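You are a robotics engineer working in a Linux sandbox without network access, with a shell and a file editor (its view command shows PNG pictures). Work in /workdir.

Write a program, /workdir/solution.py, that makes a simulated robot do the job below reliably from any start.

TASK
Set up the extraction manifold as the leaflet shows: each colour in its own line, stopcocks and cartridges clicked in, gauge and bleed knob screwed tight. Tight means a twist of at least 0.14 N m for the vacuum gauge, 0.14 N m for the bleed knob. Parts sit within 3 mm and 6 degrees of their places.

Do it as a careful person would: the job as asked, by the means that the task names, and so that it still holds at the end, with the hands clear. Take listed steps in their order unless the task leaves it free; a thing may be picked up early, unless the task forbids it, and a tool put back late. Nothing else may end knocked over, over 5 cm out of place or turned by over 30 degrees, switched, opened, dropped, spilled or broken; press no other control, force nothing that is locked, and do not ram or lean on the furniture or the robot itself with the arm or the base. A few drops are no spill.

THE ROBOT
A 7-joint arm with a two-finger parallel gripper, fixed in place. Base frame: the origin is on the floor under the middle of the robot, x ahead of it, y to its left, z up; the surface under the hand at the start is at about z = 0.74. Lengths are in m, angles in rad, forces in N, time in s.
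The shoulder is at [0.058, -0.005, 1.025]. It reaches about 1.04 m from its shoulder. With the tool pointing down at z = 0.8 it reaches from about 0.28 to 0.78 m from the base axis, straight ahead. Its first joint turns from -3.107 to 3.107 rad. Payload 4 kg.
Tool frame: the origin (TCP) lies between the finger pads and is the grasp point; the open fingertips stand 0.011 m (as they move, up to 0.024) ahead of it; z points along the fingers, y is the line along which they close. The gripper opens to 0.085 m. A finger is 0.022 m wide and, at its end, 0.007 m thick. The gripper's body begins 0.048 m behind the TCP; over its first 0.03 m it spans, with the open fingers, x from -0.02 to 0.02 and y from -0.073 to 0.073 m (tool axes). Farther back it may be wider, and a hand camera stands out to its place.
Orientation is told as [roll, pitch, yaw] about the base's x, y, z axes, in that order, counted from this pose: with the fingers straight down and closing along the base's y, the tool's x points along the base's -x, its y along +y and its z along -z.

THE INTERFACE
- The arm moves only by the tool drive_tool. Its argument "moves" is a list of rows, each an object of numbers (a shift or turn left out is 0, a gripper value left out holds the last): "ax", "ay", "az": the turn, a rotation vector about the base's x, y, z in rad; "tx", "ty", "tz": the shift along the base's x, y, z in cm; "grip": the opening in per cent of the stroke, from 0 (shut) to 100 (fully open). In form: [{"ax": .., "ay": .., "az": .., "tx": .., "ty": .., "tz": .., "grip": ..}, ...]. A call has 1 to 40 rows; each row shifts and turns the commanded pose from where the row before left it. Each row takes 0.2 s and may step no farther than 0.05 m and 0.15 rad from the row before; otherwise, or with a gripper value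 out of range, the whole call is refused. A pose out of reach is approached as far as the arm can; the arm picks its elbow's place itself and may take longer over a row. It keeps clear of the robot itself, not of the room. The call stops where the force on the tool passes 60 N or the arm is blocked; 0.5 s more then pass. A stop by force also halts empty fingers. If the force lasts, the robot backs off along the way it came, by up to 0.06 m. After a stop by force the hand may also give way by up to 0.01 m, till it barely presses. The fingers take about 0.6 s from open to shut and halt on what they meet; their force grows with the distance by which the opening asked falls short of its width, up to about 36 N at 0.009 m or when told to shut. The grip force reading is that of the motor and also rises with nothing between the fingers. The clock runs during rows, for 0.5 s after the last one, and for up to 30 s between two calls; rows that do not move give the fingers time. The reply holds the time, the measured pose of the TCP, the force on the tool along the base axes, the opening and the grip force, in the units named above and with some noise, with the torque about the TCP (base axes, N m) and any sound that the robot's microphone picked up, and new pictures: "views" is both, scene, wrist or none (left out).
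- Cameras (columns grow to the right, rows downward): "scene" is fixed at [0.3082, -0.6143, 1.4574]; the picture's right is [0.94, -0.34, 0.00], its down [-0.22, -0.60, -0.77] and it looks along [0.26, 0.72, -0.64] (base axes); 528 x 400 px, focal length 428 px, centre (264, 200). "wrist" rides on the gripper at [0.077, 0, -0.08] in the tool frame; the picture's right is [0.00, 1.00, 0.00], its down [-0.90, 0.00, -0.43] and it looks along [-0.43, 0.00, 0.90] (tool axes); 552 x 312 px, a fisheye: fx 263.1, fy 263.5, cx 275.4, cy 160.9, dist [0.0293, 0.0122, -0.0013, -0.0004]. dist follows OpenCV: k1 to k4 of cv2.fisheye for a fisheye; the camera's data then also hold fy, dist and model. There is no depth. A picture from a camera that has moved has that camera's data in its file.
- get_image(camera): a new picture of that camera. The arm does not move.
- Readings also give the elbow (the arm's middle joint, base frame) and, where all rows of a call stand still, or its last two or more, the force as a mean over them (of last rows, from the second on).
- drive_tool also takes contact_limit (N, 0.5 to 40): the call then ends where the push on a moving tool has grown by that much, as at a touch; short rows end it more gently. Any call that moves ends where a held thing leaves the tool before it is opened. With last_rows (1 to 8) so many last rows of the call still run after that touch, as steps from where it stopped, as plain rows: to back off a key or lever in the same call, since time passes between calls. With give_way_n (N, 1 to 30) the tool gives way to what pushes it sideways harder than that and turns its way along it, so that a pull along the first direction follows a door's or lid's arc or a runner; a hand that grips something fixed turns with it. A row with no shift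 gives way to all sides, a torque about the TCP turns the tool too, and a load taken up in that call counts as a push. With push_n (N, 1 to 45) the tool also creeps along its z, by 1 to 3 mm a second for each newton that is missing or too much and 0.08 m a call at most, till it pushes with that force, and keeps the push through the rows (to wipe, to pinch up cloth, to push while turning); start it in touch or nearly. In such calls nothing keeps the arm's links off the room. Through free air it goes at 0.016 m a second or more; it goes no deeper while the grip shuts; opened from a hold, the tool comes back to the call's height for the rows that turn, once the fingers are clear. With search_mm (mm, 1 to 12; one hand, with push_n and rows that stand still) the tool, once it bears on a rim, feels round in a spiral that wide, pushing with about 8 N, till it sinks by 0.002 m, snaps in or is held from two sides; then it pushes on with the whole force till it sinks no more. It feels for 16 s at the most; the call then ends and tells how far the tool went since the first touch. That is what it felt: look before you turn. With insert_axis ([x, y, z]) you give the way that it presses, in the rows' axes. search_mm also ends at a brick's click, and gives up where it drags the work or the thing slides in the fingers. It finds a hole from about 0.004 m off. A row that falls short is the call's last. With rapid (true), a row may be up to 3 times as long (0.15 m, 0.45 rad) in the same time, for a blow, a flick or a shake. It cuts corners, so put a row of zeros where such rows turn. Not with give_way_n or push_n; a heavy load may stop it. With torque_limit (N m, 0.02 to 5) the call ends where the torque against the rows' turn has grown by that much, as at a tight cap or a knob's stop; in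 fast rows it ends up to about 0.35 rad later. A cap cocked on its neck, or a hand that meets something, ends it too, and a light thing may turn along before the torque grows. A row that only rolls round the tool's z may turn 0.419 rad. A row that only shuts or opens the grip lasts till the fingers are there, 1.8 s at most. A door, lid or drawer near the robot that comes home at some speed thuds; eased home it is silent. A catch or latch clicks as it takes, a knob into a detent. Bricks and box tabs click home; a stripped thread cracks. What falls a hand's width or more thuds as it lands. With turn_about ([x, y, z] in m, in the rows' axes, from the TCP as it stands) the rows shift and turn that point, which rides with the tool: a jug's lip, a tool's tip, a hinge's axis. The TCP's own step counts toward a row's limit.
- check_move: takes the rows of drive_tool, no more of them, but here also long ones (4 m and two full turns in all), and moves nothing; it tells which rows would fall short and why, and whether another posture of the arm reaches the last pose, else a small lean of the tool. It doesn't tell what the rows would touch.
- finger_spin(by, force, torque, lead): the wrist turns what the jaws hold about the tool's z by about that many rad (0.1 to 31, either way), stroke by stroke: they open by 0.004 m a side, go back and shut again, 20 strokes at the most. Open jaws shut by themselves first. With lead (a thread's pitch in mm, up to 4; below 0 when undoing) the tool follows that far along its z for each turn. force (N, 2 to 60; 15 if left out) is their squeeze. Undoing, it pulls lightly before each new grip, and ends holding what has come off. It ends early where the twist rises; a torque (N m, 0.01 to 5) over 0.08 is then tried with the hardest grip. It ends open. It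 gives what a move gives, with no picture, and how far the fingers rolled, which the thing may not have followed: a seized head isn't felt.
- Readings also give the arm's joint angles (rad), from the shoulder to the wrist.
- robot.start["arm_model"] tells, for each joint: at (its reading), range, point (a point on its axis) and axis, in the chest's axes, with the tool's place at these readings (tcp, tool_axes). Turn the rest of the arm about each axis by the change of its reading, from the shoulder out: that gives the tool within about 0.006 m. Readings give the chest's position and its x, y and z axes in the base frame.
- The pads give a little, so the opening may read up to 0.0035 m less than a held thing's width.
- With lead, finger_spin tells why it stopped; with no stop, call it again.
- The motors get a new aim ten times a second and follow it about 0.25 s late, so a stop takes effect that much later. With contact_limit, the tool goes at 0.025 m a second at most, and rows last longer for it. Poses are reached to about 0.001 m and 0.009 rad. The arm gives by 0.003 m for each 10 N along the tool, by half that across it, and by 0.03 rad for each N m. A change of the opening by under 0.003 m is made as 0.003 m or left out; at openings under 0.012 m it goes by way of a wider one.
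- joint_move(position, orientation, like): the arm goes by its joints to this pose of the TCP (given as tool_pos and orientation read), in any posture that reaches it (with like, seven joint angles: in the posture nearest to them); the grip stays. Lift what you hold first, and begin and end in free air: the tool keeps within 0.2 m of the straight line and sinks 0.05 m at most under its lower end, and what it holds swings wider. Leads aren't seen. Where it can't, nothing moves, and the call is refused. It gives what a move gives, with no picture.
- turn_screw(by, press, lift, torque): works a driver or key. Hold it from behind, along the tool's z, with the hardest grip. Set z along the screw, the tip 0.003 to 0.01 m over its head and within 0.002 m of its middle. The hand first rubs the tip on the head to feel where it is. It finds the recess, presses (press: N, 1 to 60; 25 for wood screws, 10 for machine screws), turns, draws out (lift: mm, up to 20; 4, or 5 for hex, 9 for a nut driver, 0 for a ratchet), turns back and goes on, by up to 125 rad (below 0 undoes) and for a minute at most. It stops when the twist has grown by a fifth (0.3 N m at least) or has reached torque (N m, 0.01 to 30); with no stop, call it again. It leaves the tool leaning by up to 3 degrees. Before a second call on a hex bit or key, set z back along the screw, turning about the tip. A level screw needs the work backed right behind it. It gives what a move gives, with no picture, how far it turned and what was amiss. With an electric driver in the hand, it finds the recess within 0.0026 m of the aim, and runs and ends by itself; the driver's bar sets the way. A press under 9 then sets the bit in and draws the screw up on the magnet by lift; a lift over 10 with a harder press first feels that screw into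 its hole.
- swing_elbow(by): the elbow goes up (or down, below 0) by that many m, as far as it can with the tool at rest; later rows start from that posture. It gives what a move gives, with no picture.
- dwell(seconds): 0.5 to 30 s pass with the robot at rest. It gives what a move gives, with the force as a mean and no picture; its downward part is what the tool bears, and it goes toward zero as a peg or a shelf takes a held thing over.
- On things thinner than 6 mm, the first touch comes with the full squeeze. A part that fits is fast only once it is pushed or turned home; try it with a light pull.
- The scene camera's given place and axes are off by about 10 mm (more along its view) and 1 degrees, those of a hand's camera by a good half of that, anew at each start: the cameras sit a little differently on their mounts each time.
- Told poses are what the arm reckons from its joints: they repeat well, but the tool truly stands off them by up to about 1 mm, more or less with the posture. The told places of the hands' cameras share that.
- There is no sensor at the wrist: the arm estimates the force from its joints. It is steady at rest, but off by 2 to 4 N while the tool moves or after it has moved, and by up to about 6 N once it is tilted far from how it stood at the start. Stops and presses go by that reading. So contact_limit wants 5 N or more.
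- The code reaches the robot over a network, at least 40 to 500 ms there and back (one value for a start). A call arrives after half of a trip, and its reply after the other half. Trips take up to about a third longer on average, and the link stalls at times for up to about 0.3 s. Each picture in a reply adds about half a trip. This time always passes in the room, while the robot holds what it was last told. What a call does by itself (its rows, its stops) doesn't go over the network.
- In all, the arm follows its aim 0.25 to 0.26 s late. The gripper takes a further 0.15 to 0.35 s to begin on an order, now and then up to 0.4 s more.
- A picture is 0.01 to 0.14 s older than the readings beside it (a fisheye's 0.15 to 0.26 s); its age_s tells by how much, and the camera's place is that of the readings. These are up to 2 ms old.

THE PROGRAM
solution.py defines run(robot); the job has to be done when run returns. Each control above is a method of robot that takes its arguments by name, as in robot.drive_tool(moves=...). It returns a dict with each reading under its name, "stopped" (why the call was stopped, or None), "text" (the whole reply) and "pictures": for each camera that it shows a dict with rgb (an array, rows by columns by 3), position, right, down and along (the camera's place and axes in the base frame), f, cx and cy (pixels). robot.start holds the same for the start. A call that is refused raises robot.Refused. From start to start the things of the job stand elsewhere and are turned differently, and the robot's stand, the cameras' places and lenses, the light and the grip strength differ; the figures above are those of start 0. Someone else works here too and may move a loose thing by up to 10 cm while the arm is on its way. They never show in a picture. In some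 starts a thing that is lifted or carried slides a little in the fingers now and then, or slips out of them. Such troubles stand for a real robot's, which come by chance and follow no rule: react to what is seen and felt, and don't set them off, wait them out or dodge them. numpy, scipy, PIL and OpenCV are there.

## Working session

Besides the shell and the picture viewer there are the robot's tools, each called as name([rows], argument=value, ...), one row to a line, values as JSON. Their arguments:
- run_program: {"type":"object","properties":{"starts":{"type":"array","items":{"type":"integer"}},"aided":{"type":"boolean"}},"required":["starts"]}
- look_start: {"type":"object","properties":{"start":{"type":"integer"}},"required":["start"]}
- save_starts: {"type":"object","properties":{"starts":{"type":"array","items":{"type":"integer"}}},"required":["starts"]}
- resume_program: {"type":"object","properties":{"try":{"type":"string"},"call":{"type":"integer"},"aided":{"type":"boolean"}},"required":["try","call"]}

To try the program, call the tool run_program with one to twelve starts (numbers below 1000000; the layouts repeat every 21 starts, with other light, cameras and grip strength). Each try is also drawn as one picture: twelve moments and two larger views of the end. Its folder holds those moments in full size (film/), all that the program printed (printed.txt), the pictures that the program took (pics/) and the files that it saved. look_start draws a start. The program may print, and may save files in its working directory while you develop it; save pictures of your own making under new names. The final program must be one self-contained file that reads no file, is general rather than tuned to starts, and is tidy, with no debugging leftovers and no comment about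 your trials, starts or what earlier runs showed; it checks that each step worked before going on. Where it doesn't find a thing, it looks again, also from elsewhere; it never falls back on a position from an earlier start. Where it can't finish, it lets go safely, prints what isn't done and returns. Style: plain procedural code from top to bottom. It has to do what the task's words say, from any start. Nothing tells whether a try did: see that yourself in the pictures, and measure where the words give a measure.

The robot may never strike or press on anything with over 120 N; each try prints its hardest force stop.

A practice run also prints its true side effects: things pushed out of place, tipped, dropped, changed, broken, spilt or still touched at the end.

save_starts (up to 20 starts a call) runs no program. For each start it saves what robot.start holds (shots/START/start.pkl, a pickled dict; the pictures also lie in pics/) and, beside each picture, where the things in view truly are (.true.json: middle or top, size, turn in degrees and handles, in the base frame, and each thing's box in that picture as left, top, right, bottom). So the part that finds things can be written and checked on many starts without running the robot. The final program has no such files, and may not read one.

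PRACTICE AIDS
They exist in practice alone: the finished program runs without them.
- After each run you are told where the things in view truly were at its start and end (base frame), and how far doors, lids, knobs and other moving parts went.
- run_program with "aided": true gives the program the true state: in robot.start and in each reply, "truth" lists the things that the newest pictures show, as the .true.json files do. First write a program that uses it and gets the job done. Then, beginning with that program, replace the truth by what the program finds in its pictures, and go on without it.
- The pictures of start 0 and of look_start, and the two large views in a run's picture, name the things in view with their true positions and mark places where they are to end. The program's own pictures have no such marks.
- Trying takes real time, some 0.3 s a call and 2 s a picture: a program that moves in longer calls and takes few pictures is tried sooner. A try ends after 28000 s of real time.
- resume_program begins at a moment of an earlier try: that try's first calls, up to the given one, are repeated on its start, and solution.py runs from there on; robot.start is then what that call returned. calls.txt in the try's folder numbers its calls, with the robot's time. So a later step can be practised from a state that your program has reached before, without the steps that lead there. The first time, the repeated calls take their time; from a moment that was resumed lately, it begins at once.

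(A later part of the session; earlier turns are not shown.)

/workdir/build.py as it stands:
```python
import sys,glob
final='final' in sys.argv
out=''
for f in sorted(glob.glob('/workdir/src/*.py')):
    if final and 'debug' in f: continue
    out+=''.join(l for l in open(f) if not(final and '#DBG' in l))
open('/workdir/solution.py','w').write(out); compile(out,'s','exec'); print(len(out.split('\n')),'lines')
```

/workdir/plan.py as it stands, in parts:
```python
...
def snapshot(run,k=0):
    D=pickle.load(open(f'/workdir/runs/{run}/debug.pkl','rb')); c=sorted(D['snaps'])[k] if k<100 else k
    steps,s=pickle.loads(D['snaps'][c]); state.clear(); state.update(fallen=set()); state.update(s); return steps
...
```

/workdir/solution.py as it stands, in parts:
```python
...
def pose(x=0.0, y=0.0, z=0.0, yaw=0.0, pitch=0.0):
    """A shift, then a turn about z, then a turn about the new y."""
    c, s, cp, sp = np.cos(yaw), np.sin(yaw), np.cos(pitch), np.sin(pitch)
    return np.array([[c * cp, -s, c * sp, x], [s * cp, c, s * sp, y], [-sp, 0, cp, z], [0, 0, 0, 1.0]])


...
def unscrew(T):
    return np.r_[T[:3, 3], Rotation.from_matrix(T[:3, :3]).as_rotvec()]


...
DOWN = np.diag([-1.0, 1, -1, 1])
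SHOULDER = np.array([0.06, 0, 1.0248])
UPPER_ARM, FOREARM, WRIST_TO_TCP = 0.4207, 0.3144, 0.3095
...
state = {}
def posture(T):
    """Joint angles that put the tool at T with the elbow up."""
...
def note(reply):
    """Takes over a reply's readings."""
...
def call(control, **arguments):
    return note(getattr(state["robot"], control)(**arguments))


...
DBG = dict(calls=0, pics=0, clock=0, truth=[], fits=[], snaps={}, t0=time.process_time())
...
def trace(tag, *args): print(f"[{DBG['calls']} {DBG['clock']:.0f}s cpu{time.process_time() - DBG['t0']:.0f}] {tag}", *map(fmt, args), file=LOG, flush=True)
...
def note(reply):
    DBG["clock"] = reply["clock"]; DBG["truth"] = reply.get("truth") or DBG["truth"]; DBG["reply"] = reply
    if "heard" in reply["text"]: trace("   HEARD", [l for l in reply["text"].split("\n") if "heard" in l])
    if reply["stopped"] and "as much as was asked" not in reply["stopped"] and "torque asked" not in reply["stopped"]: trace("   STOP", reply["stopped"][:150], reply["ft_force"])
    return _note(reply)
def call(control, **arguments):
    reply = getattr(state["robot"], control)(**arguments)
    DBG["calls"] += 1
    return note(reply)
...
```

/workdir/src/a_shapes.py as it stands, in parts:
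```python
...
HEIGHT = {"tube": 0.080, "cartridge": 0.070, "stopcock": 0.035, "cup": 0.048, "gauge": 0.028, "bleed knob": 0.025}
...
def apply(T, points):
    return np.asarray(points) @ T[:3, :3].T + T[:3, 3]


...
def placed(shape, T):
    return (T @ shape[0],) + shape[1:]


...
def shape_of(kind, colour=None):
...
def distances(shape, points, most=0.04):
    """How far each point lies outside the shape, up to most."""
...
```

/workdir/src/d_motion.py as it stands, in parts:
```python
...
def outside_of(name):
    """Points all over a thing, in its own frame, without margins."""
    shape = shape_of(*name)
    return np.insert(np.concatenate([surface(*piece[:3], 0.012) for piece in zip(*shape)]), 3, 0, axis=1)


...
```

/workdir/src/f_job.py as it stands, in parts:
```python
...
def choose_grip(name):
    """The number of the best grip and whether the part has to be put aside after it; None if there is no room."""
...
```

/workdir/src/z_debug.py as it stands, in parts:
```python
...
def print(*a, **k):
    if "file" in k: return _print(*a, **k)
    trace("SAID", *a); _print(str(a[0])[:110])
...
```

run_program(starts=[11], aided=true)

```text
start 11: the program ran to its end; ended at 105 s after 41 calls; force stops 0; side effects: none; picture: runs/031_start11/film.png
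truly, at the start (base frame, m): glass vacuum chamber middle [0.589, 0.079, 0.794], turned -90.0 degrees; tube carrier middle [0.417, 0.364, 0.783], turned 75.0 degrees; chamber lid middle [0.372, 0.105, 0.76], turned -105.0 degrees; collection tube middle [0.624, 0.339, 0.784], turned -65.0 degrees; sample cup middle [0.37, -0.197, 0.764], turned 39.0 degrees; collection tube middle [0.585, 0.422, 0.784], turned -65.0 degrees; sample cup middle [0.499, -0.091, 0.764], turned 172.0 degrees; collection tube middle [0.644, 0.297, 0.784], turned -65.0 degrees; sample cup middle [0.665, -0.226, 0.764], turned 60.0 degrees; collection tube middle [0.605, 0.38, 0.784], turned -65.0 degrees; sample cup middle [0.621, -0.093, 0.764], turned -156.0 degrees; stopcock middle [0.5, 0.08, 0.746], turned 102.0 degrees; sorbent cartridge middle [0.601, 0.277, 0.779], turned -65.0 degrees; stopcock middle [0.677, -0.042, 0.746], turned -154.0 degrees; sorbent cartridge middle [0.581, 0.318, 0.779], turned -65.0 degrees; stopcock middle [0.448, -0.197, 0.746], turned 77.0 degrees
truly, at the end (base frame, m): glass vacuum chamber middle [0.589, 0.079, 0.794], turned -90.0 degrees; tube carrier middle [0.417, 0.364, 0.783], turned 75.0 degrees; chamber lid middle [0.372, 0.105, 0.76], turned -105.0 degrees; collection tube middle [0.624, 0.339, 0.784], turned -65.0 degrees; sample cup middle [0.37, -0.197, 0.764], turned 39.0 degrees; collection tube middle [0.585, 0.422, 0.784], turned -65.0 degrees; sample cup middle [0.499, -0.091, 0.764], turned 172.0 degrees; collection tube middle [0.644, 0.297, 0.784], turned -65.0 degrees; sample cup middle [0.665, -0.226, 0.764], turned 60.0 degrees; collection tube middle [0.605, 0.38, 0.784], turned -65.0 degrees; sample cup middle [0.621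, -0.093, 0.764], turned -156.0 degrees; stopcock middle [0.5, 0.08, 0.746], turned 102.0 degrees; sorbent cartridge middle [0.601, 0.277, 0.779], turned -65.0 degrees; stopcock middle [0.677, -0.042, 0.746], turned -154.0 degrees; sorbent cartridge middle [0.581, 0.318, 0.779], turned -65.0 degrees; stopcock middle [0.448, -0.197, 0.746], turned 77.0 degrees
22, in look_at
    travel(T)
    ~~~~~~^^^
  File "solution.py", line 877, in travel
    arrived(move(*up), up
```

```bash
cd /workdir && grep -A3 SHORT runs/031_start11/log.txt | cut -c1-900
```

```text
[41 105s cpu19]    SHORT [32.14 13.74 88.59] [32.09 13.83 91.24] [ 0.68 -0.39 -0.63] [ 1.8   0.57  0.59  2.46  1.    0.68 -2.73] [ 1.37  0.43  0.    2.43  1.06  1.01 -2.82] "clock: 104.8\ntool_pos: [0.3214, 0.1374, 0.8859]\norientation: [-0.005, 0.892, 2.611]\nft_force: [2.0, -0.4, 0.3]\ntorque: [-0.13, 0.11, -0.22]\nfinger_gap: 0.0851\ngrip_force: 0.1\njoint angles: [1.801, 0.571, 0.588, 2.463, 1.004, 0.684, -2.735]\nelbow: [0.0139, 0.226, 1.3769]\nout of reach, approached as far as the arm can: row 3 (row 3: the arm would meet the robot's body; short by 0.026 m and 0.0 rad)\n"
[41 105s cpu19] CRASH Traceback (most recent call last):
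  File "solution.py", line 1754, in run
    try: _run(robot)
```

```bash
cd /workdir && python3 build.py; cat >> solution.py <<'E'
def _run(robot):
    state.update(robot=robot, things={}, on={}, fallen=set(), held=None, mount=np.eye(4), room=[])
    note(robot.start)
    import re
    first=True
    for bearing in (0, -0.7, 0.7):
      for z in (0.76, 0.86, 0.96):
        for lean in (0, 0.45, 0.8, 0.96):
          for roll in (0, np.pi/2, np.pi*.9):
            def P(r): return pose(yaw=bearing) @ pose(r, 0, z, 0, -lean) @ DOWN @ pose(yaw=roll)
            here=state["tool"]; rows=[]; rs=np.arange(0.6,0.2,-0.0125)
            for r in rs:
                g=P(r); ch=np.r_[(g[:3,3]-here[:3,3])*100, unscrew(g@inverse(here))[3:]]; here=g
                rows.append(dict(zip(("tx","ty","tz","ax","ay","az"),ch.tolist())))
            try: rep=robot.check_move(moves=rows); t=rep["text"]
            except robot.Refused as e: t="REF "+str(e)
            if first: trace("T",repr(t)); first=False
            m=re.search(r"row (\d+): ([^;]*)",t)
            if m:
                r=rs[int(m[1])-1]; T=P(r); w=T[:3,3]-WRIST_TO_TCP*T[:3,2]-SHOULDER
                trace("B",bearing,z,lean,"%.1f"%roll,"r %.3f"%r,"wrist %.3f %.3f d %.3f"%(np.hypot(*w[:2]),w[2],np.linalg.norm(w)),posture(T)[[1,3,5]],m[2][:40])
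            else: trace("B",bearing,z,lean,roll,repr(t[:80]))
E
```

```text
1758 lines
```

run_program(starts=[11], aided=true)

```text
start 11: the program ran to its end; ended at 6 s after 108 calls; force stops 0; side effects: none; picture: runs/032_start11/film.png
truly, at the start (base frame, m): glass vacuum chamber middle [0.589, 0.079, 0.794], turned -90.0 degrees; tube carrier middle [0.417, 0.364, 0.783], turned 75.0 degrees; chamber lid middle [0.372, 0.105, 0.76], turned -105.0 degrees; collection tube middle [0.624, 0.339, 0.784], turned -65.0 degrees; sample cup middle [0.37, -0.197, 0.764], turned 39.0 degrees; collection tube middle [0.585, 0.422, 0.784], turned -65.0 degrees; sample cup middle [0.499, -0.091, 0.764], turned 172.0 degrees; collection tube middle [0.644, 0.297, 0.784], turned -65.0 degrees; sample cup middle [0.665, -0.226, 0.764], turned 60.0 degrees; collection tube middle [0.605, 0.38, 0.784], turned -65.0 degrees; sample cup middle [0.621, -0.093, 0.764], turned -156.0 degrees; stopcock middle [0.5, 0.08, 0.746], turned 102.0 degrees; sorbent cartridge middle [0.601, 0.277, 0.779], turned -65.0 degrees; stopcock middle [0.677, -0.042, 0.746], turned -154.0 degrees; sorbent cartridge middle [0.581, 0.318, 0.779], turned -65.0 degrees; stopcock middle [0.448, -0.197, 0.746], turned 77.0 degrees
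truly, at the end (base frame, m): glass vacuum chamber middle [0.589, 0.079, 0.794], turned -90.0 degrees; tube carrier middle [0.417, 0.364, 0.783], turned 75.0 degrees; chamber lid middle [0.372, 0.105, 0.76], turned -105.0 degrees; collection tube middle [0.624, 0.339, 0.784], turned -65.0 degrees; sample cup middle [0.37, -0.197, 0.764], turned 39.0 degrees; collection tube middle [0.585, 0.422, 0.784], turned -65.0 degrees; sample cup middle [0.499, -0.091, 0.764], turned 172.0 degrees; collection tube middle [0.644, 0.297, 0.784], turned -65.0 degrees; sample cup middle [0.665, -0.226, 0.764], turned 60.0 degrees; collection tube middle [0.605, 0.38, 0.784], turned -65.0 degrees; sample cup middle [0.621, -0.093, 0.764], turned -156.0 degrees; stopcock middle [0.5, 0.08, 0.746], turned 102.0 degrees; sorbent cartridge middle [0.601, 0.277, 0.779], turned -65.0 degrees; stopcock middle [0.677, -0.042, 0.746], turned -154.0 degrees; sorbent cartridge middle [0.581, 0.318, 0.779], turned -65.0 degrees; stopcock middle [0.448, -0.197, 0.746], turned 77.0 degrees
```

```bash
cd /workdir && cut -d']' -f2- runs/032_start11/log.txt | cut -c1-200 | head -1;  cut -d']' -f2- runs/032_start11/log.txt | sed -n 2,37p | cut -c1-110; cut -d']' -f2- runs/032_start11/log.txt | sed -n 38,110p | grep -v " 1.6 " | cut -c1-100 | awk 'NR%3==0'
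```

```text
 T 'would fall short: row 27, 28, 29, 30, 31, 32 (row 27: joint 4 at its end (1 is at the shoulder); short by 0.014 m and 0.0 rad; no clear posture reaches the last pose from here; it does with the to
 B 0 0.760 0 0.0 r 0.275 wrist 0.215 0.045 d 0.220 [ 0.55  2.61 -0.01] joint 4 at its end (1 is at the shoulde
 B 0 0.760 0 1.6 r 0.275 wrist 0.215 0.045 d 0.220 [ 0.55  2.61 -0.01] joint 4 at its end (1 is at the shoulde
 B 0 0.760 0 2.8 r 0.288 wrist 0.228 0.045 d 0.232 [0.55 2.57 0.03] joint 4 at its end (1 is at the shoulder
 B 0 0.760 0.450 0.0 r 0.413 wrist 0.218 0.014 d 0.218 [ 0.69  2.61 -0.61] joint 4 at its end (1 is at the sho
 B 0 0.760 0.450 1.6 r 0.413 wrist 0.218 0.014 d 0.218 [ 0.69  2.61 -0.61] joint 4 at its end (1 is at the sho
 B 0 0.760 0.450 2.8 r 0.425 wrist 0.230 0.014 d 0.231 [ 0.68  2.57 -0.56] joint 4 at its end (1 is at the sho
 B 0 0.760 0.800 0.0 r 0.500 wrist 0.218 -0.049 d 0.223 [ 0.97  2.59 -1.22] joint 4 at its end (1 is at the sh
 B 0 0.760 0.800 1.6 r 0.513 wrist 0.230 -0.049 d 0.236 [ 0.95  2.55 -1.16] joint 4 at its end (1 is at the sh
 B 0 0.760 0.800 2.8 r 0.500 wrist 0.218 -0.049 d 0.223 [ 0.97  2.59 -1.22] joint 4 at its end (1 is at the sh
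 B 0 0.760 0.960 0.0 r 0.525 wrist 0.211 -0.087 d 0.229 [ 1.14  2.58 -1.53] joint 4 at its end (1 is at the sh
 B 0 0.760 0.960 1.6 r 0.525 wrist 0.211 -0.087 d 0.229 [ 1.14  2.58 -1.53] joint 4 at its end (1 is at the sh
 B 0 0.760 0.960 2.8 r 0.525 wrist 0.211 -0.087 d 0.229 [ 1.14  2.58 -1.53] joint 4 at its end (1 is at the sh
 B 0 0.860 0 0.0 r 0.238 wrist 0.178 0.145 d 0.229 [0.06 2.58 0.5 ] joint 4 at its end (1 is at the shoulder
 B 0 0.860 0 1.6 r 0.238 wrist 0.178 0.145 d 0.229 [0.06 2.58 0.5 ] joint 4 at its end (1 is at the shoulder
 B 0 0.860 0 2.8 r 0.238 wrist 0.178 0.145 d 0.229 [0.06 2.58 0.5 ] joint 4 at its end (1 is at the shoulder
 B 0 0.860 0.450 0.0 r 0.388 wrist 0.193 0.114 d 0.224 [ 0.22  2.59 -0.12] joint 4 at its end (1 is at the sho
 B 0 0.860 0.450 1.6 r 0.388 wrist 0.193 0.114 d 0.224 [ 0.22  2.59 -0.12] joint 4 at its end (1 is at the sho
 B 0 0.860 0.450 2.8 r 0.400 wrist 0.205 0.114 d 0.235 [ 0.23  2.56 -0.1 ] joint 4 at its end (1 is at the sho
 B 0 0.860 0.800 0.0 r 0.500 wrist 0.218 0.051 d 0.224 [ 0.52  2.59 -0.77] joint 4 at its end (1 is at the sho
 B 0 0.860 0.800 1.6 r 0.513 wrist 0.230 0.051 d 0.236 [ 0.52  2.55 -0.73] joint 4 at its end (1 is at the sho
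 B 0 0.860 0.800 2.8 r 0.500 wrist 0.218 0.051 d 0.224 [ 0.52  2.59 -0.77] joint 4 at its end (1 is at the sho
 B 0 0.860 0.960 0.0 r 0.538 wrist 0.224 0.013 d 0.224 [ 0.69  2.59 -1.1 ] joint 4 at its end (1 is at the sho
 B 0 0.860 0.960 1.6 r 0.538 wrist 0.224 0.013 d 0.224 [ 0.69  2.59 -1.1 ] joint 4 at its end (1 is at the sho
 B 0 0.860 0.960 2.8 r 0.538 wrist 0.224 0.013 d 0.224 [ 0.69  2.59 -1.1 ] joint 4 at its end (1 is at the sho
 B 0 0.960 0 0.0 r 0.213 wrist 0.153 0.245 d 0.288 [-0.29  2.39  1.04] the arm would meet the robot's body
 B 0 0.960 0 1.571 'every row is in reach'
 B 0 0.960 0 2.827 'every row is in reach'
 B 0 0.960 0.450 0.0 r 0.288 wrist 0.093 0.214 d 0.233 [-0.42  2.56  0.55] joint 4 at its end (1 is at the sho
 B 0 0.960 0.450 1.6 r 0.288 wrist 0.093 0.214 d 0.233 [-0.42  2.56  0.55] joint 4 at its end (1 is at the sho
 B 0 0.960 0.450 2.8 r 0.288 wrist 0.093 0.214 d 0.233 [-0.42  2.56  0.55] joint 4 at its end (1 is at the sho
 B 0 0.960 0.800 0.0 r 0.450 wrist 0.168 0.151 d 0.226 [ 0.02  2.59 -0.26] joint 4 at its end (1 is at the sho
 B 0 0.960 0.800 1.6 r 0.450 wrist 0.168 0.151 d 0.226 [ 0.02  2.59 -0.26] joint 4 at its end (1 is at the sho
 B 0 0.960 0.800 2.8 r 0.450 wrist 0.168 0.151 d 0.226 [ 0.02  2.59 -0.26] joint 4 at its end (1 is at the sho
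 B 0 0.960 0.960 0.0 r 0.513 wrist 0.199 0.113 d 0.229 [ 0.23  2.58 -0.63] joint 4 at its end (1 is at the sho
 B 0 0.960 0.960 1.6 r 0.513 wrist 0.199 0.113 d 0.229 [ 0.23  2.58 -0.63] joint 4 at its end (1 is at the sho
 B 0 0.960 0.960 2.8 r 0.513 wrist 0.199 0.113 d 0.229 [ 0.23  2.58 -0.63] joint 4 at its end (1 is at the sho
 B -0.700 0.760 0.450 0.0 r 0.413 wrist 0.235 0.014 d 0.236 [ 0.68  2.56 -0.54] joint 4, 7 at its en
 B -0.700 0.760 0.800 2.8 r 0.600 wrist 0.334 -0.049 d 0.338 [ 0.89  2.23 -0.78] joint 6, 7 at its e
 B -0.700 0.860 0 0.0 r 0.213 wrist 0.171 0.145 d 0.224 [0.05 2.59 0.5 ] joint 4 at its end (1 is at
 B -0.700 0.860 0.450 2.8 r 0.600 wrist 0.421 0.114 d 0.436 [0.56 1.9  0.24] joint 6, 7 at its end (
 B -0.700 0.860 0.960 0.0 r 0.525 wrist 0.229 0.013 d 0.229 [ 0.69  2.58 -1.08] joint 4, 7 at its en
 B -0.700 0.960 0 1.571 'every row is in reach'
 B -0.700 0.960 0.450 2.8 r 0.600 wrist 0.421 0.214 d 0.472 [0.39 1.77 0.53] joint 6, 7 at its end (
 B -0.700 0.960 0.960 0.0 r 0.500 wrist 0.204 0.113 d 0.233 [ 0.24  2.56 -0.63] joint 4, 7 at its en
 B 0.700 0.760 0 2.8 r 0.263 wrist 0.220 0.045 d 0.225 [0.55 2.59 0.  ] joint 4 at its end (1 is at 
 B 0.700 0.760 0.800 0.0 r 0.488 wrist 0.223 -0.049 d 0.228 [ 0.96  2.58 -1.19] joint 4 at its end (
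 B 0.700 0.760 0.960 2.8 r 0.513 wrist 0.217 -0.087 d 0.233 [ 1.12  2.56 -1.5 ] joint 4 at its end (
 B 0.700 0.860 0.450 0.0 r 0.375 wrist 0.198 0.114 d 0.229 [ 0.22  2.58 -0.13] joint 4 at its end (1
 B 0.700 0.860 0.800 2.8 r 0.488 wrist 0.223 0.051 d 0.229 [ 0.52  2.58 -0.76] joint 4 at its end (1
 B 0.700 0.960 0 0 'every row is in reach'
 B 0.700 0.960 0.450 0.0 r 0.275 wrist 0.102 0.214 d 0.237 [-0.39  2.55  0.58] joint 4, 7 at its end
 B 0.700 0.960 0.800 2.8 r 0.438 wrist 0.174 0.151 d 0.230 [ 0.03  2.57 -0.29] joint 4 at its end (1
 END pics 0
```

View /workdir/runs/031_start11/film.png

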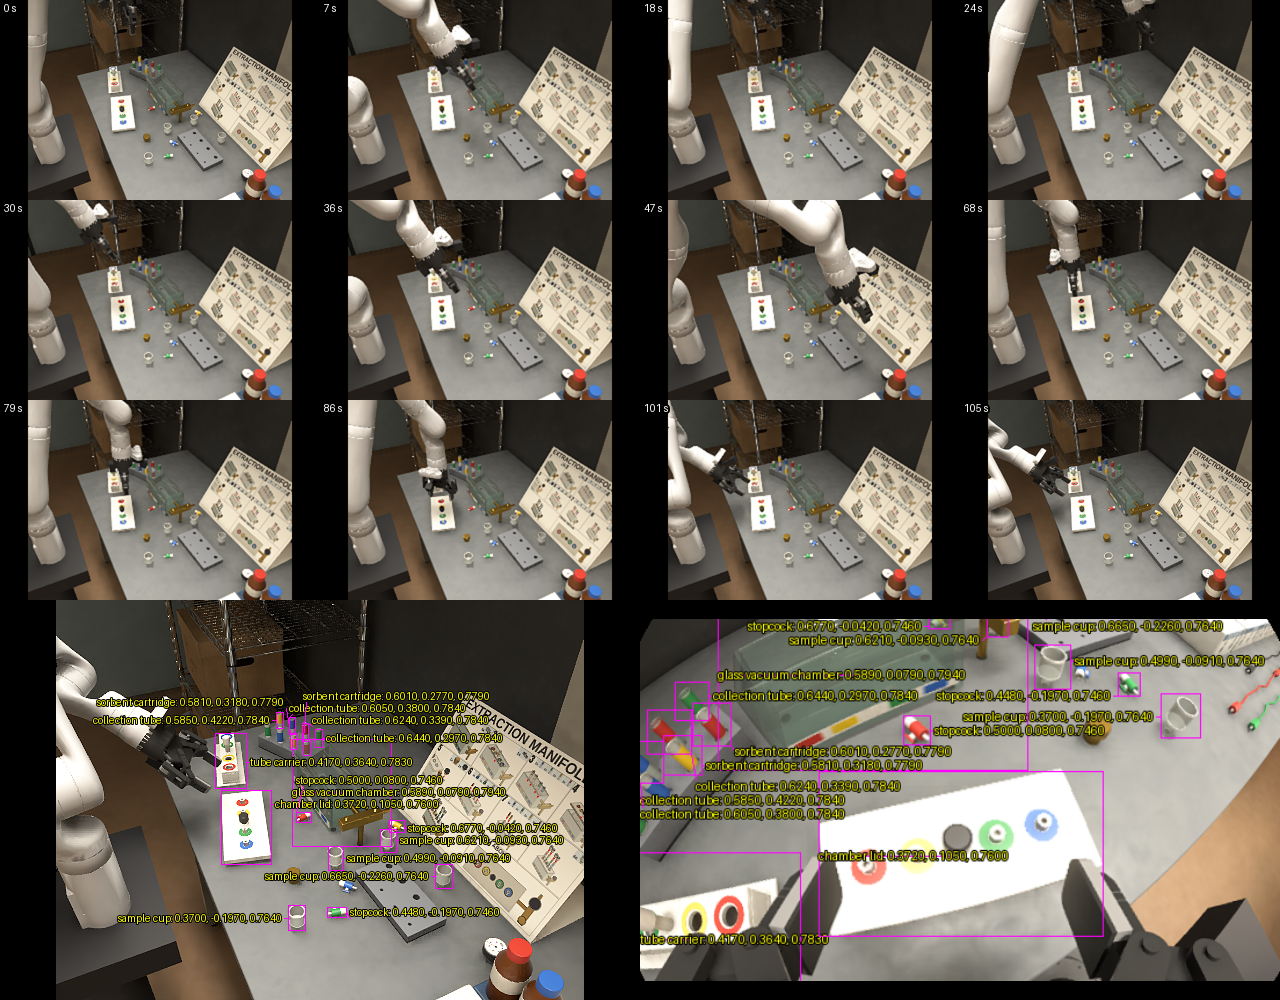

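```bash
cd /workdir && python3 build.py; cat >> solution.py <<'E'
def _run(robot):
    state.update(robot=robot, things={}, on={}, fallen=set(), held=None, mount=np.eye(4), room=[])
    note(robot.start)
    def probe():
        trace("at", state["tool"][:3,3], state["joints"], DBG["reply"]["elbow"])
        for d in ([0,0,2],[0,0,-2],[2,0,0],[-2,0,0],[0,2,0],[0,-2,0],[1,1,2]):
            trace(d, robot.check_move(moves=[dict(tx=d[0],ty=d[1],tz=d[2])]*5)["text"][:260])
    probe()
    r=call("swing_elbow",by=0.1); trace(repr(r["text"][-200:])); probe()
    r=call("swing_elbow",by=-0.1); trace(repr(r["text"][-200:])); probe()
E
```

```text
1758 lines
```

resume_program(try="031_start11", call=41, aided=true)

```text
start 11: the program ran to its end; ended at 108 s after 23 calls; force stops 0; side effects: none; picture: runs/033_start11/film.png
truly, at the start (base frame, m): glass vacuum chamber middle [0.589, 0.079, 0.794], turned -90.0 degrees; tube carrier middle [0.417, 0.364, 0.783], turned 75.0 degrees; chamber lid middle [0.372, 0.105, 0.76], turned -105.0 degrees; collection tube middle [0.624, 0.339, 0.784], turned -65.0 degrees; sample cup middle [0.37, -0.197, 0.764], turned 39.0 degrees; collection tube middle [0.585, 0.422, 0.784], turned -65.0 degrees; sample cup middle [0.499, -0.091, 0.764], turned 172.0 degrees; collection tube middle [0.644, 0.297, 0.784], turned -65.0 degrees; sample cup middle [0.665, -0.226, 0.764], turned 60.0 degrees; collection tube middle [0.605, 0.38, 0.784], turned -65.0 degrees; sample cup middle [0.621, -0.093, 0.764], turned -156.0 degrees; stopcock middle [0.5, 0.08, 0.746], turned 102.0 degrees; sorbent cartridge middle [0.601, 0.277, 0.779], turned -65.0 degrees; stopcock middle [0.677, -0.042, 0.746], turned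 -154.0 degrees; sorbent cartridge middle [0.581, 0.318, 0.779], turned -65.0 degrees; stopcock middle [0.448, -0.197, 0.746], turned 77.0 degrees
truly, at the end (base frame, m): glass vacuum chamber middle [0.589, 0.079, 0.794], turned -90.0 degrees; tube carrier middle [0.417, 0.364, 0.783], turned 75.0 degrees; chamber lid middle [0.372, 0.105, 0.76], turned -105.0 degrees; collection tube middle [0.624, 0.339, 0.784], turned -65.0 degrees; sample cup middle [0.37, -0.197, 0.764], turned 39.0 degrees; collection tube middle [0.585, 0.422, 0.784], turned -65.0 degrees; sample cup middle [0.499, -0.091, 0.764], turned 172.0 degrees; collection tube middle [0.644, 0.297, 0.784], turned -65.0 degrees; sample cup middle [0.665, -0.226, 0.764], turned 60.0 degrees; collection tube middle [0.605, 0.38, 0.784], turned -65.0 degrees; sample cup middle [0.621, -0.093, 0.764], turned -156.0 degrees; stopcock middle [0.5, 0.08, 0.746], turned 102.0 degrees; sorbent cartridge middle [0.601, 0.277, 0.779], turned -65.0 degrees; stopcock middle [0.677, -0.042, 0.746], turned -154.0 degrees; sorbent cartridge middle [0.581, 0.318, 0.779], turned -65.0 degrees; stopcock middle [0.448, -0.197, 0.746], turned 77.0 degrees
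```

```bash
cd /workdir && cut -d']' -f2- runs/033_start11/log.txt | cut -c1-230
```

```text
 at [0.32 0.14 0.89] [ 1.8   0.57  0.59  2.46  1.    0.68 -2.73] [0.0139, 0.2258, 1.3768]
 [0, 0, 2] every row is in reach
 [0, 0, -2] every row is in reach
 [2, 0, 0] every row is in reach
 [-2, 0, 0] every row is in reach
 [0, 2, 0] every row is in reach
 [0, -2, 0] would fall short: row 2, 3, 4, 5 (row 2: joint 4 at its end (1 is at the shoulder); short by 0.017 m and 0.0 rad; no clear posture reaches the last pose from here; it does with the tool turned by [-0.14, 0.087, -0.209]
 [1, 1, 2] every row is in reach
 '38, -2.787]\nelbow: [0.032, 0.2219, 1.381]\nout of reach, approached as far as the arm can: row 1\nchest position: [0.0001, 0.0001, 1.0249]\nchest axes: [[1.0, 0.0, 0.0], [0.0, 1.0, 0.0], [0.0, 0.0, 1.0]]'
 at [0.32 0.14 0.89] [ 1.72  0.55  0.48  2.46  1.04  0.74 -2.79] [0.032, 0.2219, 1.381]
 [0, 0, 2] every row is in reach
 [0, 0, -2] every row is in reach
 [2, 0, 0] every row is in reach
 [-2, 0, 0] every row is in reach
 [0, 2, 0] every row is in reach
 [0, -2, 0] would fall short: row 2, 3, 4, 5 (row 2: joint 4 at its end (1 is at the shoulder); short by 0.015 m and 0.0 rad; no clear posture reaches the last pose from here; it does with the tool turned by [-0.14, 0.087, -0.209]
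 [1, 1, 2] every row is in reach
 '88, -2.738]\nelbow: [0.014, 0.2272, 1.376]\nout of reach, approached as far as the arm can: row 1\nchest position: [0.0001, 0.0001, 1.0249]\nchest axes: [[1.0, 0.0, 0.0], [0.0, 1.0, 0.0], [0.0, 0.0, 1.0]]'
 at [0.32 0.14 0.89] [ 1.8   0.57  0.58  2.46  1.    0.69 -2.74] [0.014, 0.2272, 1.376]
 [0, 0, 2] every row is in reach
 [0, 0, -2] every row is in reach
 [2, 0, 0] every row is in reach
 [-2, 0, 0] every row is in reach
 [0, 2, 0] every row is in reach
 [0, -2, 0] would fall short: row 2, 3, 4, 5 (row 2: joint 4 at its end (1 is at the shoulder); short by 0.017 m and 0.0 rad; no clear posture reaches the last pose from here; it does with the tool turned by [-0.14, 0.087, -0.209]
 [1, 1, 2] every row is in reach
 END pics 0
```

```bash
cd /workdir && cat > t33.py <<'E'
from plan import *
import glob
ims=[]
for d in sorted(glob.glob('runs/030_*')+glob.glob('runs/027_*')):
    r=d[5:]
    try: snapshot(r,0)
    except Exception as e: continue
    H=inverse(state['things']['holder',])
    for n,T in state['things'].items():
        if n[0] in('stopcock','cup','gauge','bleed knob'):
            dd=distances(placed(shape_of('holder'),state['things']['holder',]),apply(T,outside_of(n)[:,:3])).min()
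            if dd<.012:
                L=H@T; print(r,n,'gap %.1f'%(dd*1000),'foot',(L[:3,3]*1000).round(),'top',(apply(L,[0,0,HEIGHT[n[0]]])*1000).round(),'handle',-L[:3,1].round(1),choose_grip(n))
E
python3 t33.py
```

```text
027_start17 ('stopcock', 1) gap -6.0 foot [-65.  22.  12.] top [-67.  22.  47.] handle [-0.1  1.  -0. ] (10, False)
027_start17 ('stopcock', 2) gap 3.3 foot [-124.   60.    7.] top [-95.  40.   7.] handle [ 0.5  0.8 -0.4] (10, True)
027_start19 ('cup', 0) gap 3.1 foot [-91.  50.   6.] top [-91.  51.  54.] handle [1.  0.1 0. ] (9, False)
027_start5 ('cup', 3) gap 4.8 foot [52. 50.  4.] top [53. 94. 24.] handle [ 1. -0.  0.] (2, True)
027_start9 ('stopcock', 2) gap 5.1 foot [53. 49.  7.] top [53. 84.  7.] handle [-1.  -0.  -0.2] (2, True)
027_start9 ('cup', 2) gap 6.9 foot [-21.  64.   0.] top [-21.  64.  48.] handle [ 1. -0. -0.] (9, False)
030_start13 ('stopcock', 0) gap 2.8 foot [-34.  47.   7.] top [-32.  82.   7.] handle [ 0.9 -0.1 -0.3] (16, True)
030_start14 ('stopcock', 0) gap 1.5 foot [102. -37.   7.] top [109.  -3.   7.] handle [-0.9  0.2  0.3] None
030_start14 ('stopcock', 1) gap -0.6 foot [-31.  44.   7.] top [-44.  77.   7.] handle [-0.9 -0.4 -0.2] None
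030_start14 ('stopcock', 2) gap -1.3 foot [-63.  46.   7.] top [-88.  71.   7.] handle [-0.7 -0.7 -0.3] None
030_start15 ('cup', 3) gap 10.5 foot [101.  14.   4.] top [144.  13.  24.] handle [-0. -1.  0.] (2, True)
030_start22 ('stopcock', 1) gap -0.3 foot [-78. -66.   7.] top [-46. -52.   7.] handle [-0.4  0.9 -0.2] None
030_start5 ('cup', 3) gap 4.8 foot [53. 50.  4.] top [53. 94. 24.] handle [ 1.  0. -0.] (2, True)
030_start7 ('stopcock', 0) gap 0.4 foot [-93. -25.   7.] top [-117.  -51.    7.] handle [ 0.7 -0.7 -0.3] None
030_start8 ('stopcock', 0) gap 4.9 foot [102.  -2.   7.] top [118.  30.   7.] handle [-0.9  0.4 -0.3] (3, True)
030_start8 ('stopcock', 1) gap 1.6 foot [88. 68.  7.] top [56. 54.  7.] handle [ 0.4 -0.9 -0. ] None
030_start8 ('stopcock', 2) gap 0.7 foot [-90.  46.   7.] top [-120.   28.    7.] handle [ 0.5 -0.8 -0.4] (2, True)
030_start9 ('stopcock', 2) gap 5.0 foot [53. 49.  7.] top [52. 84.  7.] handle [-1.  -0.  -0.2] (2, True)
030_start9 ('cup', 2) gap 6.5 foot [-21.  64.   0.] top [-21.  64.  48.] handle [ 1.  0. -0.] (9, False)
```

```bash
cd /workdir && python3 lg.py 030_start17 40 140 | cut -c1-140; python3 lg.py 027_start17 40 70 stopcock1
```

```text
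44 mount [-1.08  5.22  0.66  5.33  2.14 -8.74] 0.912
44 confirm #10 lid 0.91 d 3.0,5.9,0.0 r 0.0,0.0,0.1 T:-0.2,-0.3,0.5 0.2deg
44 confirm #11 carrier 0.92 d -6.7,0.2,0.0 r 0.0,0.0,-0.0 T:-0.9,-0.4,0.0 0.4deg
44 confirm #12 chamber 0.79 d -6.7,0.2,0.0 r 0.0,0.0,0.1 T:1.0,0.4,0.0 0.0deg
44 confirm #13 leaflet 0.80 d -6.6,0.4,0.0 r 0.0,0.0,-0.0
44 confirm #14 apparatus 0.50 d -3.8,-1.8,0.0 r 0.0,0.0,-0.1
44 confirm #15 full rack 0.79 d -6.7,0.1,0.0 r 0.0,0.0,0.0
44 confirm #16 holder 0.87 d -6.9,0.2,0.0 r 0.0,0.0,0.0
44 seek #17 stopcock0 0.74  at 0.506 -0.385 0.747 -124 lying T:-4.3,3.2,3.3 0.5deg tilt90
44 seek #18 stopcock1 0.20  at 0.673 -0.420 0.753 -61 T:none
44 seek #19 stopcock2 0.67  at 0.650 -0.286 0.747 -123 lying T:-0.5,-0.9,-0.2 -0.8deg tilt90
44 seek #20 stopcock3 0.76  at 0.580 -0.588 0.747 165 lying T:none
44 seek #21 gauge 0.44  at 0.348 -0.363 0.740 0
44 seek #22 bleed knob 0.66  at 0.675 -0.424 0.740 0
44 seek #23 cup0 0.81  at 0.695 -0.113 0.740 0 T:-0.8,-0.7,0.0
44 seek #24 cup1 0.78  at 0.680 -0.318 0.740 0 T:0.3,-0.8,0.0
44 seek #25 cup2 0.72  at 0.666 -0.509 0.740 0 T:0.2,-0.6,0.0
44 seek #26 cup3 0.74  at 0.427 -0.518 0.745 0 T:1.0,0.5,5.1
50 confirm #27 stopcock1 0.27 d 3.3,3.4,0.1 r 2.0,0.9,9.7 T:none
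50 confirm #28 stopcock1 0.20 d -0.5,-0.6,-0.1 r 0.5,1.2,-20.1 T:none
57 seek #29 stopcock1 0.14 d -11.2,-21.7,-0.8 r 1.3,-5.0,141.7 at 0.665 -0.438 0.753 90 T:none
62 confirm #30 stopcock1 0.10 d -2.1,4.7,0.0 r -1.1,-0.3,-7.7 T:none
87 seek #31 stopcock1 0.04 d 232.6,249.1,-0.1 r -0.2,0.9,33.9 at 0.898 -0.189 0.753 123 T:none
94 confirm #32 stopcock1 0.06 d -2.8,-0.7,-0.0 r -0.1,-0.0,-22.5 T:none
94 seek #33 stopcock1 0.20 d -176.0,-586.6,-0.5 r 0.4,0.5,44.7 at 0.722 -0.776 0.752 168 T:none
100 confirm stopcock1 none
100 seek #34 stopcock1 0.19 d -166.6,120.6,0.8 r 0.0,-1.3,-7.3 at 0.555 -0.655 0.753 161 T:none
106 confirm #35 stopcock1 0.06 d -0.8,-1.8,0.0 r 0.1,-0.7,-27.0 T:none
131 seek #36 stopcock1 0.08 d -250.1,959.4,-0.2 r 1.1,0.3,18.7 at 0.305 0.304 0.753 -179 T:none
131 ROUTE margin -0.057
133 ROUTE margin -0.058
136 confirm #37 stopcock1 0.02 d 2.4,0.3,0.0 r 0.6,-0.0,-1.8 T:none
136 seek #38 stopcock1 0.12 d 587.9,-497.1,-0.0 r -1.1,-0.6,59.0 at 0.893 -0.193 0.753 -120 T:none
44 seek #18 stopcock1 0.64  at 0.612 -0.345 0.752 97 T:6.9,1.5,-0.5 171.5deg tilt4
```

```bash
cd /workdir && python3 lg.py 030_start13 495 700 | cut -c1-140 | head -50; echo;  python3 lg.py 030_start14 400 700 | cut -c1-140 | head -50
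```

```text
495 STEP stopcock1
502 confirm #134 stopcock1 0.78 d -0.1,-0.2,-0.2 r 0.9,-2.3,0.9 T:-0.0,-0.6,-0.1 0.1deg tilt90
502 confirm #135 stopcock1 0.77 d 0.1,-0.1,-0.1 r 0.7,-1.4,-0.1 T:0.1,-0.8,0.0 -0.1deg tilt90
502 grip ('stopcock', 1) (4, True)
507 recheck #136 stopcock1 0.72 d 0.1,0.2,-0.3 r 0.0,-0.0,-0.0 T:0.2,-0.6,-0.3 -0.1deg tilt90
511 grasp stopcock1 gap 0.0180 force 16.700 off [ 0.96 -0.24  1.78]
514 HEARD ['heard: thud']
514 STOP the held thing left the tool; the commanded pose is now the measured one [-0.5, 1.5, 0.5]
514 TROUBLE ('stopcock', 1) it slipped out of the fingers
520 confirm #137 stopcock1 0.00 d 4.8,0.4,0.0 r 0.0,-0.0,-9.9 T:none
526 seek #138 stopcock1 0.62 d -61.9,-22.2,-92.3 r 9.7,-97.5,89.2 at 0.619 0.051 0.752 -134 T:4.3,-0.1,11.8 -179.0deg tilt180
531 confirm #139 stopcock1 0.45 d -1.4,1.8,-0.2 r -0.7,-1.3,-5.8 T:2.8,2.0,11.6 175.1deg tilt180
531 confirm #140 stopcock1 0.41 d -1.3,-1.2,-0.0 r -2.5,0.7,1.3 T:1.6,1.5,11.4 176.4deg tilt180
531 grip ('stopcock', 1) (12, False)
534 recheck #141 stopcock1 0.31 d -0.9,-0.5,0.4 r 0.0,0.0,0.1 T:0.7,0.9,11.8 176.4deg tilt180
538 grasp stopcock1 gap 0.0000 force 28.500 off [0.68 0.14 0.3 ]
538 TROUBLE ('stopcock', 1) the fingers missed it
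544 confirm #142 stopcock1 0.46 d 0.2,0.1,-0.1 r -0.7,-0.8,-6.3 T:2.0,1.8,11.2 170.1deg tilt180
544 confirm #143 stopcock1 0.39 d -1.0,-0.7,0.0 r -1.2,0.5,-3.2 T:1.4,1.6,11.2 167.0deg tilt180
544 grip ('stopcock', 1) (12, False)
547 recheck #144 stopcock1 0.32 d -0.8,-0.3,0.2 r -0.0,0.0,-0.0 T:0.6,1.3,11.4 167.0deg tilt180
551 grasp stopcock1 gap 0.0000 force 28.500 off [ 0.26  0.54 -0.44]
551 TROUBLE ('stopcock', 1) the fingers missed it
557 confirm #145 stopcock1 0.46 d 0.6,-0.4,-0.1 r -1.0,0.1,2.2 T:1.8,1.5,11.0 169.2deg tilt180
557 confirm #146 stopcock1 0.44 d -0.6,-0.0,0.0 r 0.2,0.5,-1.5 T:1.5,1.4,11.1 167.7deg tilt180
557 grip ('stopcock', 1) (12, False)
560 recheck #147 stopcock1 0.28 d -0.9,0.1,0.3 r -0.0,0.0,0.0 T:0.6,1.5,11.3 167.7deg tilt180
564 grasp stopcock1 gap 0.0000 force 28.800 off [-0.12  0.22 -0.72]
564 TROUBLE ('stopcock', 1) the fingers missed it
570 confirm #148 stopcock1 0.44 d 1.1,-0.5,-0.1 r -1.9,0.7,7.9 T:2.1,1.5,10.8 175.6deg tilt180
570 confirm #149 stopcock1 0.40 d -0.9,-1.2,-0.0 r -1.8,1.8,2.2 T:1.5,0.8,10.6 178.0deg tilt180
570 grip ('stopcock', 1) (12, False)
573 recheck #150 stopcock1 0.30 d -1.2,0.7,0.2 r -0.0,-0.0,-0.0 T:0.3,1.6,10.8 178.0deg tilt180
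577 grasp stopcock1 gap 0.0000 force 29.500 off [-0.71 -0.06  0.41]
577 TROUBLE ('stopcock', 1) the fingers missed it
583 confirm #151 stopcock1 0.55 d -0.3,0.2,0.0 r -1.3,2.7,2.9 T:1.6,1.4,10.5 -179.0deg tilt180
583 confirm #152 stopcock1 0.49 d -1.0,0.1,0.0 r -0.7,1.1,-2.9 T:1.3,1.6,10.4 178.2deg tilt180
583 grip ('stopcock', 1) (12, False)
586 recheck #153 stopcock1 0.32 d -0.7,0.3,0.1 r -0.0,-0.0,0.0 T:0.5,1.9,10.5 178.2deg tilt180
590 grasp stopcock1 gap 0.0000 force 29.000 off [-0.42  0.35 -0.06]
590 TROUBLE ('stopcock', 1) the fingers missed it
596 confirm #154 stopcock1 0.55 d 0.1,-0.8,-0.1 r -0.7,-0.2,-0.1 T:1.3,1.0,10.3 178.1deg tilt180
596 confirm #155 stopcock1 0.47 d 0.0,-0.5,-0.1 r -0.7,-0.2,-1.0 T:1.4,0.7,10.1 177.1deg tilt180
596 grip ('stopcock', 1) (12, False)
599 recheck #156 stopcock1 0.27 d -0.2,0.4,0.2 r 0.0,-0.0,-0.0 T:1.3,1.1,10.3 177.1deg tilt180
603 grasp stopcock1 gap 0.0000 force 28.700 off [ 0.41 -0.35 -0.03]
603 TROUBLE ('stopcock', 1) the fingers missed it
609 confirm #157 stopcock1 0.61 d 0.3,0.0,-0.1 r -0.3,0.2,2.2 T:1.5,0.8,10.0 179.3deg tilt180
609 confirm #158 stopcock1 0.43 d -0.0,0.4,-0.1 r 0.1,-0.2,-0.9 T:1.5,1.1,9.9 178.4deg tilt180
609 grip ('stopcock', 1) (12, False)

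400 spin [0.6593, -0.051, 0.8604] [0.6, 1.1, 1.3] 0.058 12.008
401 spin [0.6591, -0.051, 0.8595] [0.5, -0.1, 1.4] 0.058 6.685 the twist at the wrist rose to the torque asked for
403 STEP stopcock0
408 confirm #121 stopcock0 0.65 d 0.2,-0.1,-0.0 r 4.6,-1.0,0.3 T:1.1,-0.7,0.3 -179.3deg tilt90
408 confirm #122 stopcock0 0.71 d -0.4,0.1,0.0 r -0.4,0.2,-0.2 T:0.6,-0.7,0.2 -179.6deg tilt90
408 grip ('stopcock', 0) (19, True)
413 recheck #123 stopcock0 0.59 d -0.2,-0.0,-0.0 r -0.0,0.0,-0.0 T:0.4,-0.8,0.2 -179.6deg tilt90
416 TROUBLE ('stopcock', 0) the arm stopped short (stopped in row 6: the force on the tool changed by as much as was asked; the commanded po
426 confirm #124 stopcock0 0.70 d 0.5,0.2,-0.0 r -0.8,0.1,0.1 T:0.9,-0.6,0.2 -179.5deg tilt90
426 confirm #125 stopcock0 0.73 d -0.3,0.0,0.1 r 0.6,0.1,-0.1 T:0.6,-0.6,0.2 -179.6deg tilt90
426 TROUBLE ('stopcock', 0) there is no room to take hold of it
428 make room ('stopcock', 3)
434 confirm #126 stopcock3 0.88 d -0.5,0.0,-0.1 r -0.3,3.5,-2.4 T:none
434 confirm #127 stopcock3 0.83 d 0.0,-0.0,-0.1 r 0.2,-0.2,0.4 T:none
434 grip ('stopcock', 3) (2, True)
439 recheck #128 stopcock3 0.71 d -0.2,-0.0,-0.3 r -0.0,0.0,0.1 T:none
443 grasp stopcock3 gap 0.0116 force 22.200 off [-0.56  0.13 -0.4 ]
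445 STOP stopped in row 3: the held thing left the tool; the commanded pose is now the measured one [-0.3, 1.2, 1.2]
445 TROUBLE ('stopcock', 0) it slipped out of the fingers
447 make room ('stopcock', 3)
451 confirm #129 stopcock3 0.19 d -3.6,15.0,-45.1 r 74.2,59.2,50.3 T:none
458 seek #130 stopcock3 0.88 d -24.3,-17.4,-50.5 r 3.4,-140.1,-5.0 at 0.484 -0.448 0.747 86 lying T:none
465 confirm #131 stopcock3 0.78 d -0.1,-0.3,-0.1 r 0.6,4.7,-1.8 T:none
465 confirm #132 stopcock3 0.81 d -0.1,0.1,-0.0 r 0.0,-1.0,0.3 T:none
465 grip ('stopcock', 3) (0, False)
470 recheck #133 stopcock3 0.81 d 0.4,-0.4,-0.0 r 0.0,-0.0,0.0 T:none
474 grasp stopcock3 gap 0.0112 force 43.900 off [-0.13 -0.34 -0.81]
476 REFUSED [ 0.49 -0.41  1.02] [-0.43  0.52 -0.04  1.56  0.94  1.01 -1.76] [ 0.4  -0.44  1.02] [-1.28  0.44  0.    1.71 -0.98  0.91  1.78]
489 confirm #134 stopcock0 0.70 d 0.1,-0.2,-0.1 r -3.2,0.4,0.4 T:0.7,-0.6,0.0 -179.3deg tilt90
489 confirm #135 stopcock0 0.76 d -0.2,-0.1,0.0 r -2.3,0.6,-0.1 T:0.6,-0.7,-0.1 -179.4deg tilt90
489 grip ('stopcock', 0) (19, True)
494 recheck #136 stopcock0 0.68 d -0.1,0.1,-0.0 r 0.0,0.0,-0.0 T:0.5,-0.7,-0.1 -179.4deg tilt90
498 grasp stopcock0 gap 0.0355 force 21.300 off [-0.76 -0.45  0.29]
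511 confirm #137 stopcock0 0.00 d -4.8,-0.3,0.0 r 3.0,-0.8,-3.6 T:-7.6,11.8,9.9 -2.3deg tilt90
518 seek #138 stopcock0 0.27 d -12.6,-7.7,-2.7 r 90.5,42.5,-78.2 at 0.344 -0.459 0.753 -100 T:-1.3,3.7,24.0 3.4deg tilt90
523 confirm #139 stopcock0 0.18 d 4.6,0.1,0.2 r -2.4,-4.2,12.2 T:1.8,3.5,23.8 15.7deg tilt90
548 seek #140 stopcock0 0.29 d 1.1,43.6,-0.3 r 1.2,-0.9,-60.6 at 0.346 -0.416 0.752 -161 T:none
553 confirm #141 stopcock0 0.02 d -0.5,-5.5,-0.0 r 0.1,-0.0,-22.1 T:none
553 seek #142 stopcock0 0.24 d -4.9,-127.9,0.3 r 0.8,1.5,-45.0 at 0.341 -0.544 0.753 153 T:none
559 confirm #143 stopcock0 0.10 d 3.7,-0.3,-0.0 r -0.2,1.3,10.0 T:none
559 seek #144 stopcock0 0.21 d 9.6,32.0,-0.1 r 0.3,-1.4,40.6 at 0.350 -0.512 0.752 -165 T:none
563 confirm #145 stopcock0 0.08 d -3.0,0.2,-0.0 r -0.2,0.0,-17.7 T:none
588 seek #146 stopcock0 0.27 d -0.3,76.2,0.1 r 0.7,0.6,-177.2 at 0.350 -0.435 0.753 17 T:none
593 confirm #147 stopcock0 0.16 d -3.4,-3.0,-0.0 r 0.1,0.7,-15.3 T:none
593 seek #148 stopcock0 0.00 d 7.8,-0.1,-5.2 r 124.7,-16.6,-123.3 at 0.358 -0.436 0.747 175 lying T:none
600 confirm #149 stopcock0 0.00 d -3.7,2.5,-0.4 r -19.3,1.8,6.6 T:none
600 TROUBLE ('stopcock', 0) the stopcock of the red line can't be found
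609 confirm #150 stopcock0 0.00 d -2.6,3.7,-0.5 r -13.8,1.6,10.5 T:none
616 seek #151 stopcock0 0.22 d -15.0,-23.8,5.3 r -33.5,89.0,34.4 at 0.343 -0.459 0.753 -109 T:-2.7,4.9,23.9 -5.3deg tilt90
621 confirm #152 stopcock0 0.09 d 4.9,0.0,0.1 r -2.3,-2.5,7.8 T:1.1,5.1,23.7 2.6deg tilt90
```

```bash
cd /workdir && cat seq.py vf.py | head -60; python3 seq.py 030_start14 137 139
```

```text
# seq.py RUN_startS first last [step] : the program's pictures in a row, by fit numbers
from vf import *
D=load(sys.argv[1]); ims=[]
for a in sys.argv[2:]:
    n,k=(list(map(int,a.split(':')))+[0])[:2]; i=D['fits'][n]['pics'][k][0]
    im=cv2.imread(D['files'][i]); cv2.putText(im,a,(3,14),0,.5,(0,255,255),1); ims.append(im)
tile(ims,2)
# vf.py RUN(_startS) fit numbers...   (n:k = k-th picture; options size=, margin=, cols=)
from dev import *
use('c_search','d_motion')
def load(run):
    d=glob.glob(f'/workdir/runs/{run}*' if '_' not in str(run) else f'/workdir/runs/{run}')[0]
    D=pickle.load(open(d+'/debug.pkl','rb')); D['files']=[f for f in sorted(glob.glob(d+'/pics/*wrist.png'),key=lambda f:int(f.split('/')[-1].split('_')[0]))]; return D
def pics_of(D,n):
    out=[]
    for i,gap,P_,tool in D['fits'][n]['pics']:
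        p=pic(D['files'][i],gap); p['pose']=P_; p['tool']=tool; p['fingers']=placed(fingers(gap),tool); p['gap']=gap; out.append(p)
    return out
def blockers_of(f): return [placed(shape_of(*k),T) for k,T in f['things'].items() if k!=f['name']] or []
if __name__=='__main__':
    o=dict(size=320,margin=14,cols=4); o.update({a.split('=')[0]:int(a.split('=')[1]) for a in sys.argv if '=' in a})
    D=load(sys.argv[1]); ims=[]
    for a in sys.argv[2:]:
        if '=' in a: continue
        n,k=(list(map(int,a.split(':')))+[0])[:2]; f=D['fits'][n]; p=pics_of(D,n)[k]
        ims.append(overlay(p,[placed(shape_of(*f['name']),f['T'])],o['size'],o['margin'],blockers_of(f),'%s %s %s %.2f'%(a,f['tag'],f['name'],f['share'])))
    tile(ims,min(o['cols'],len(ims)))
```

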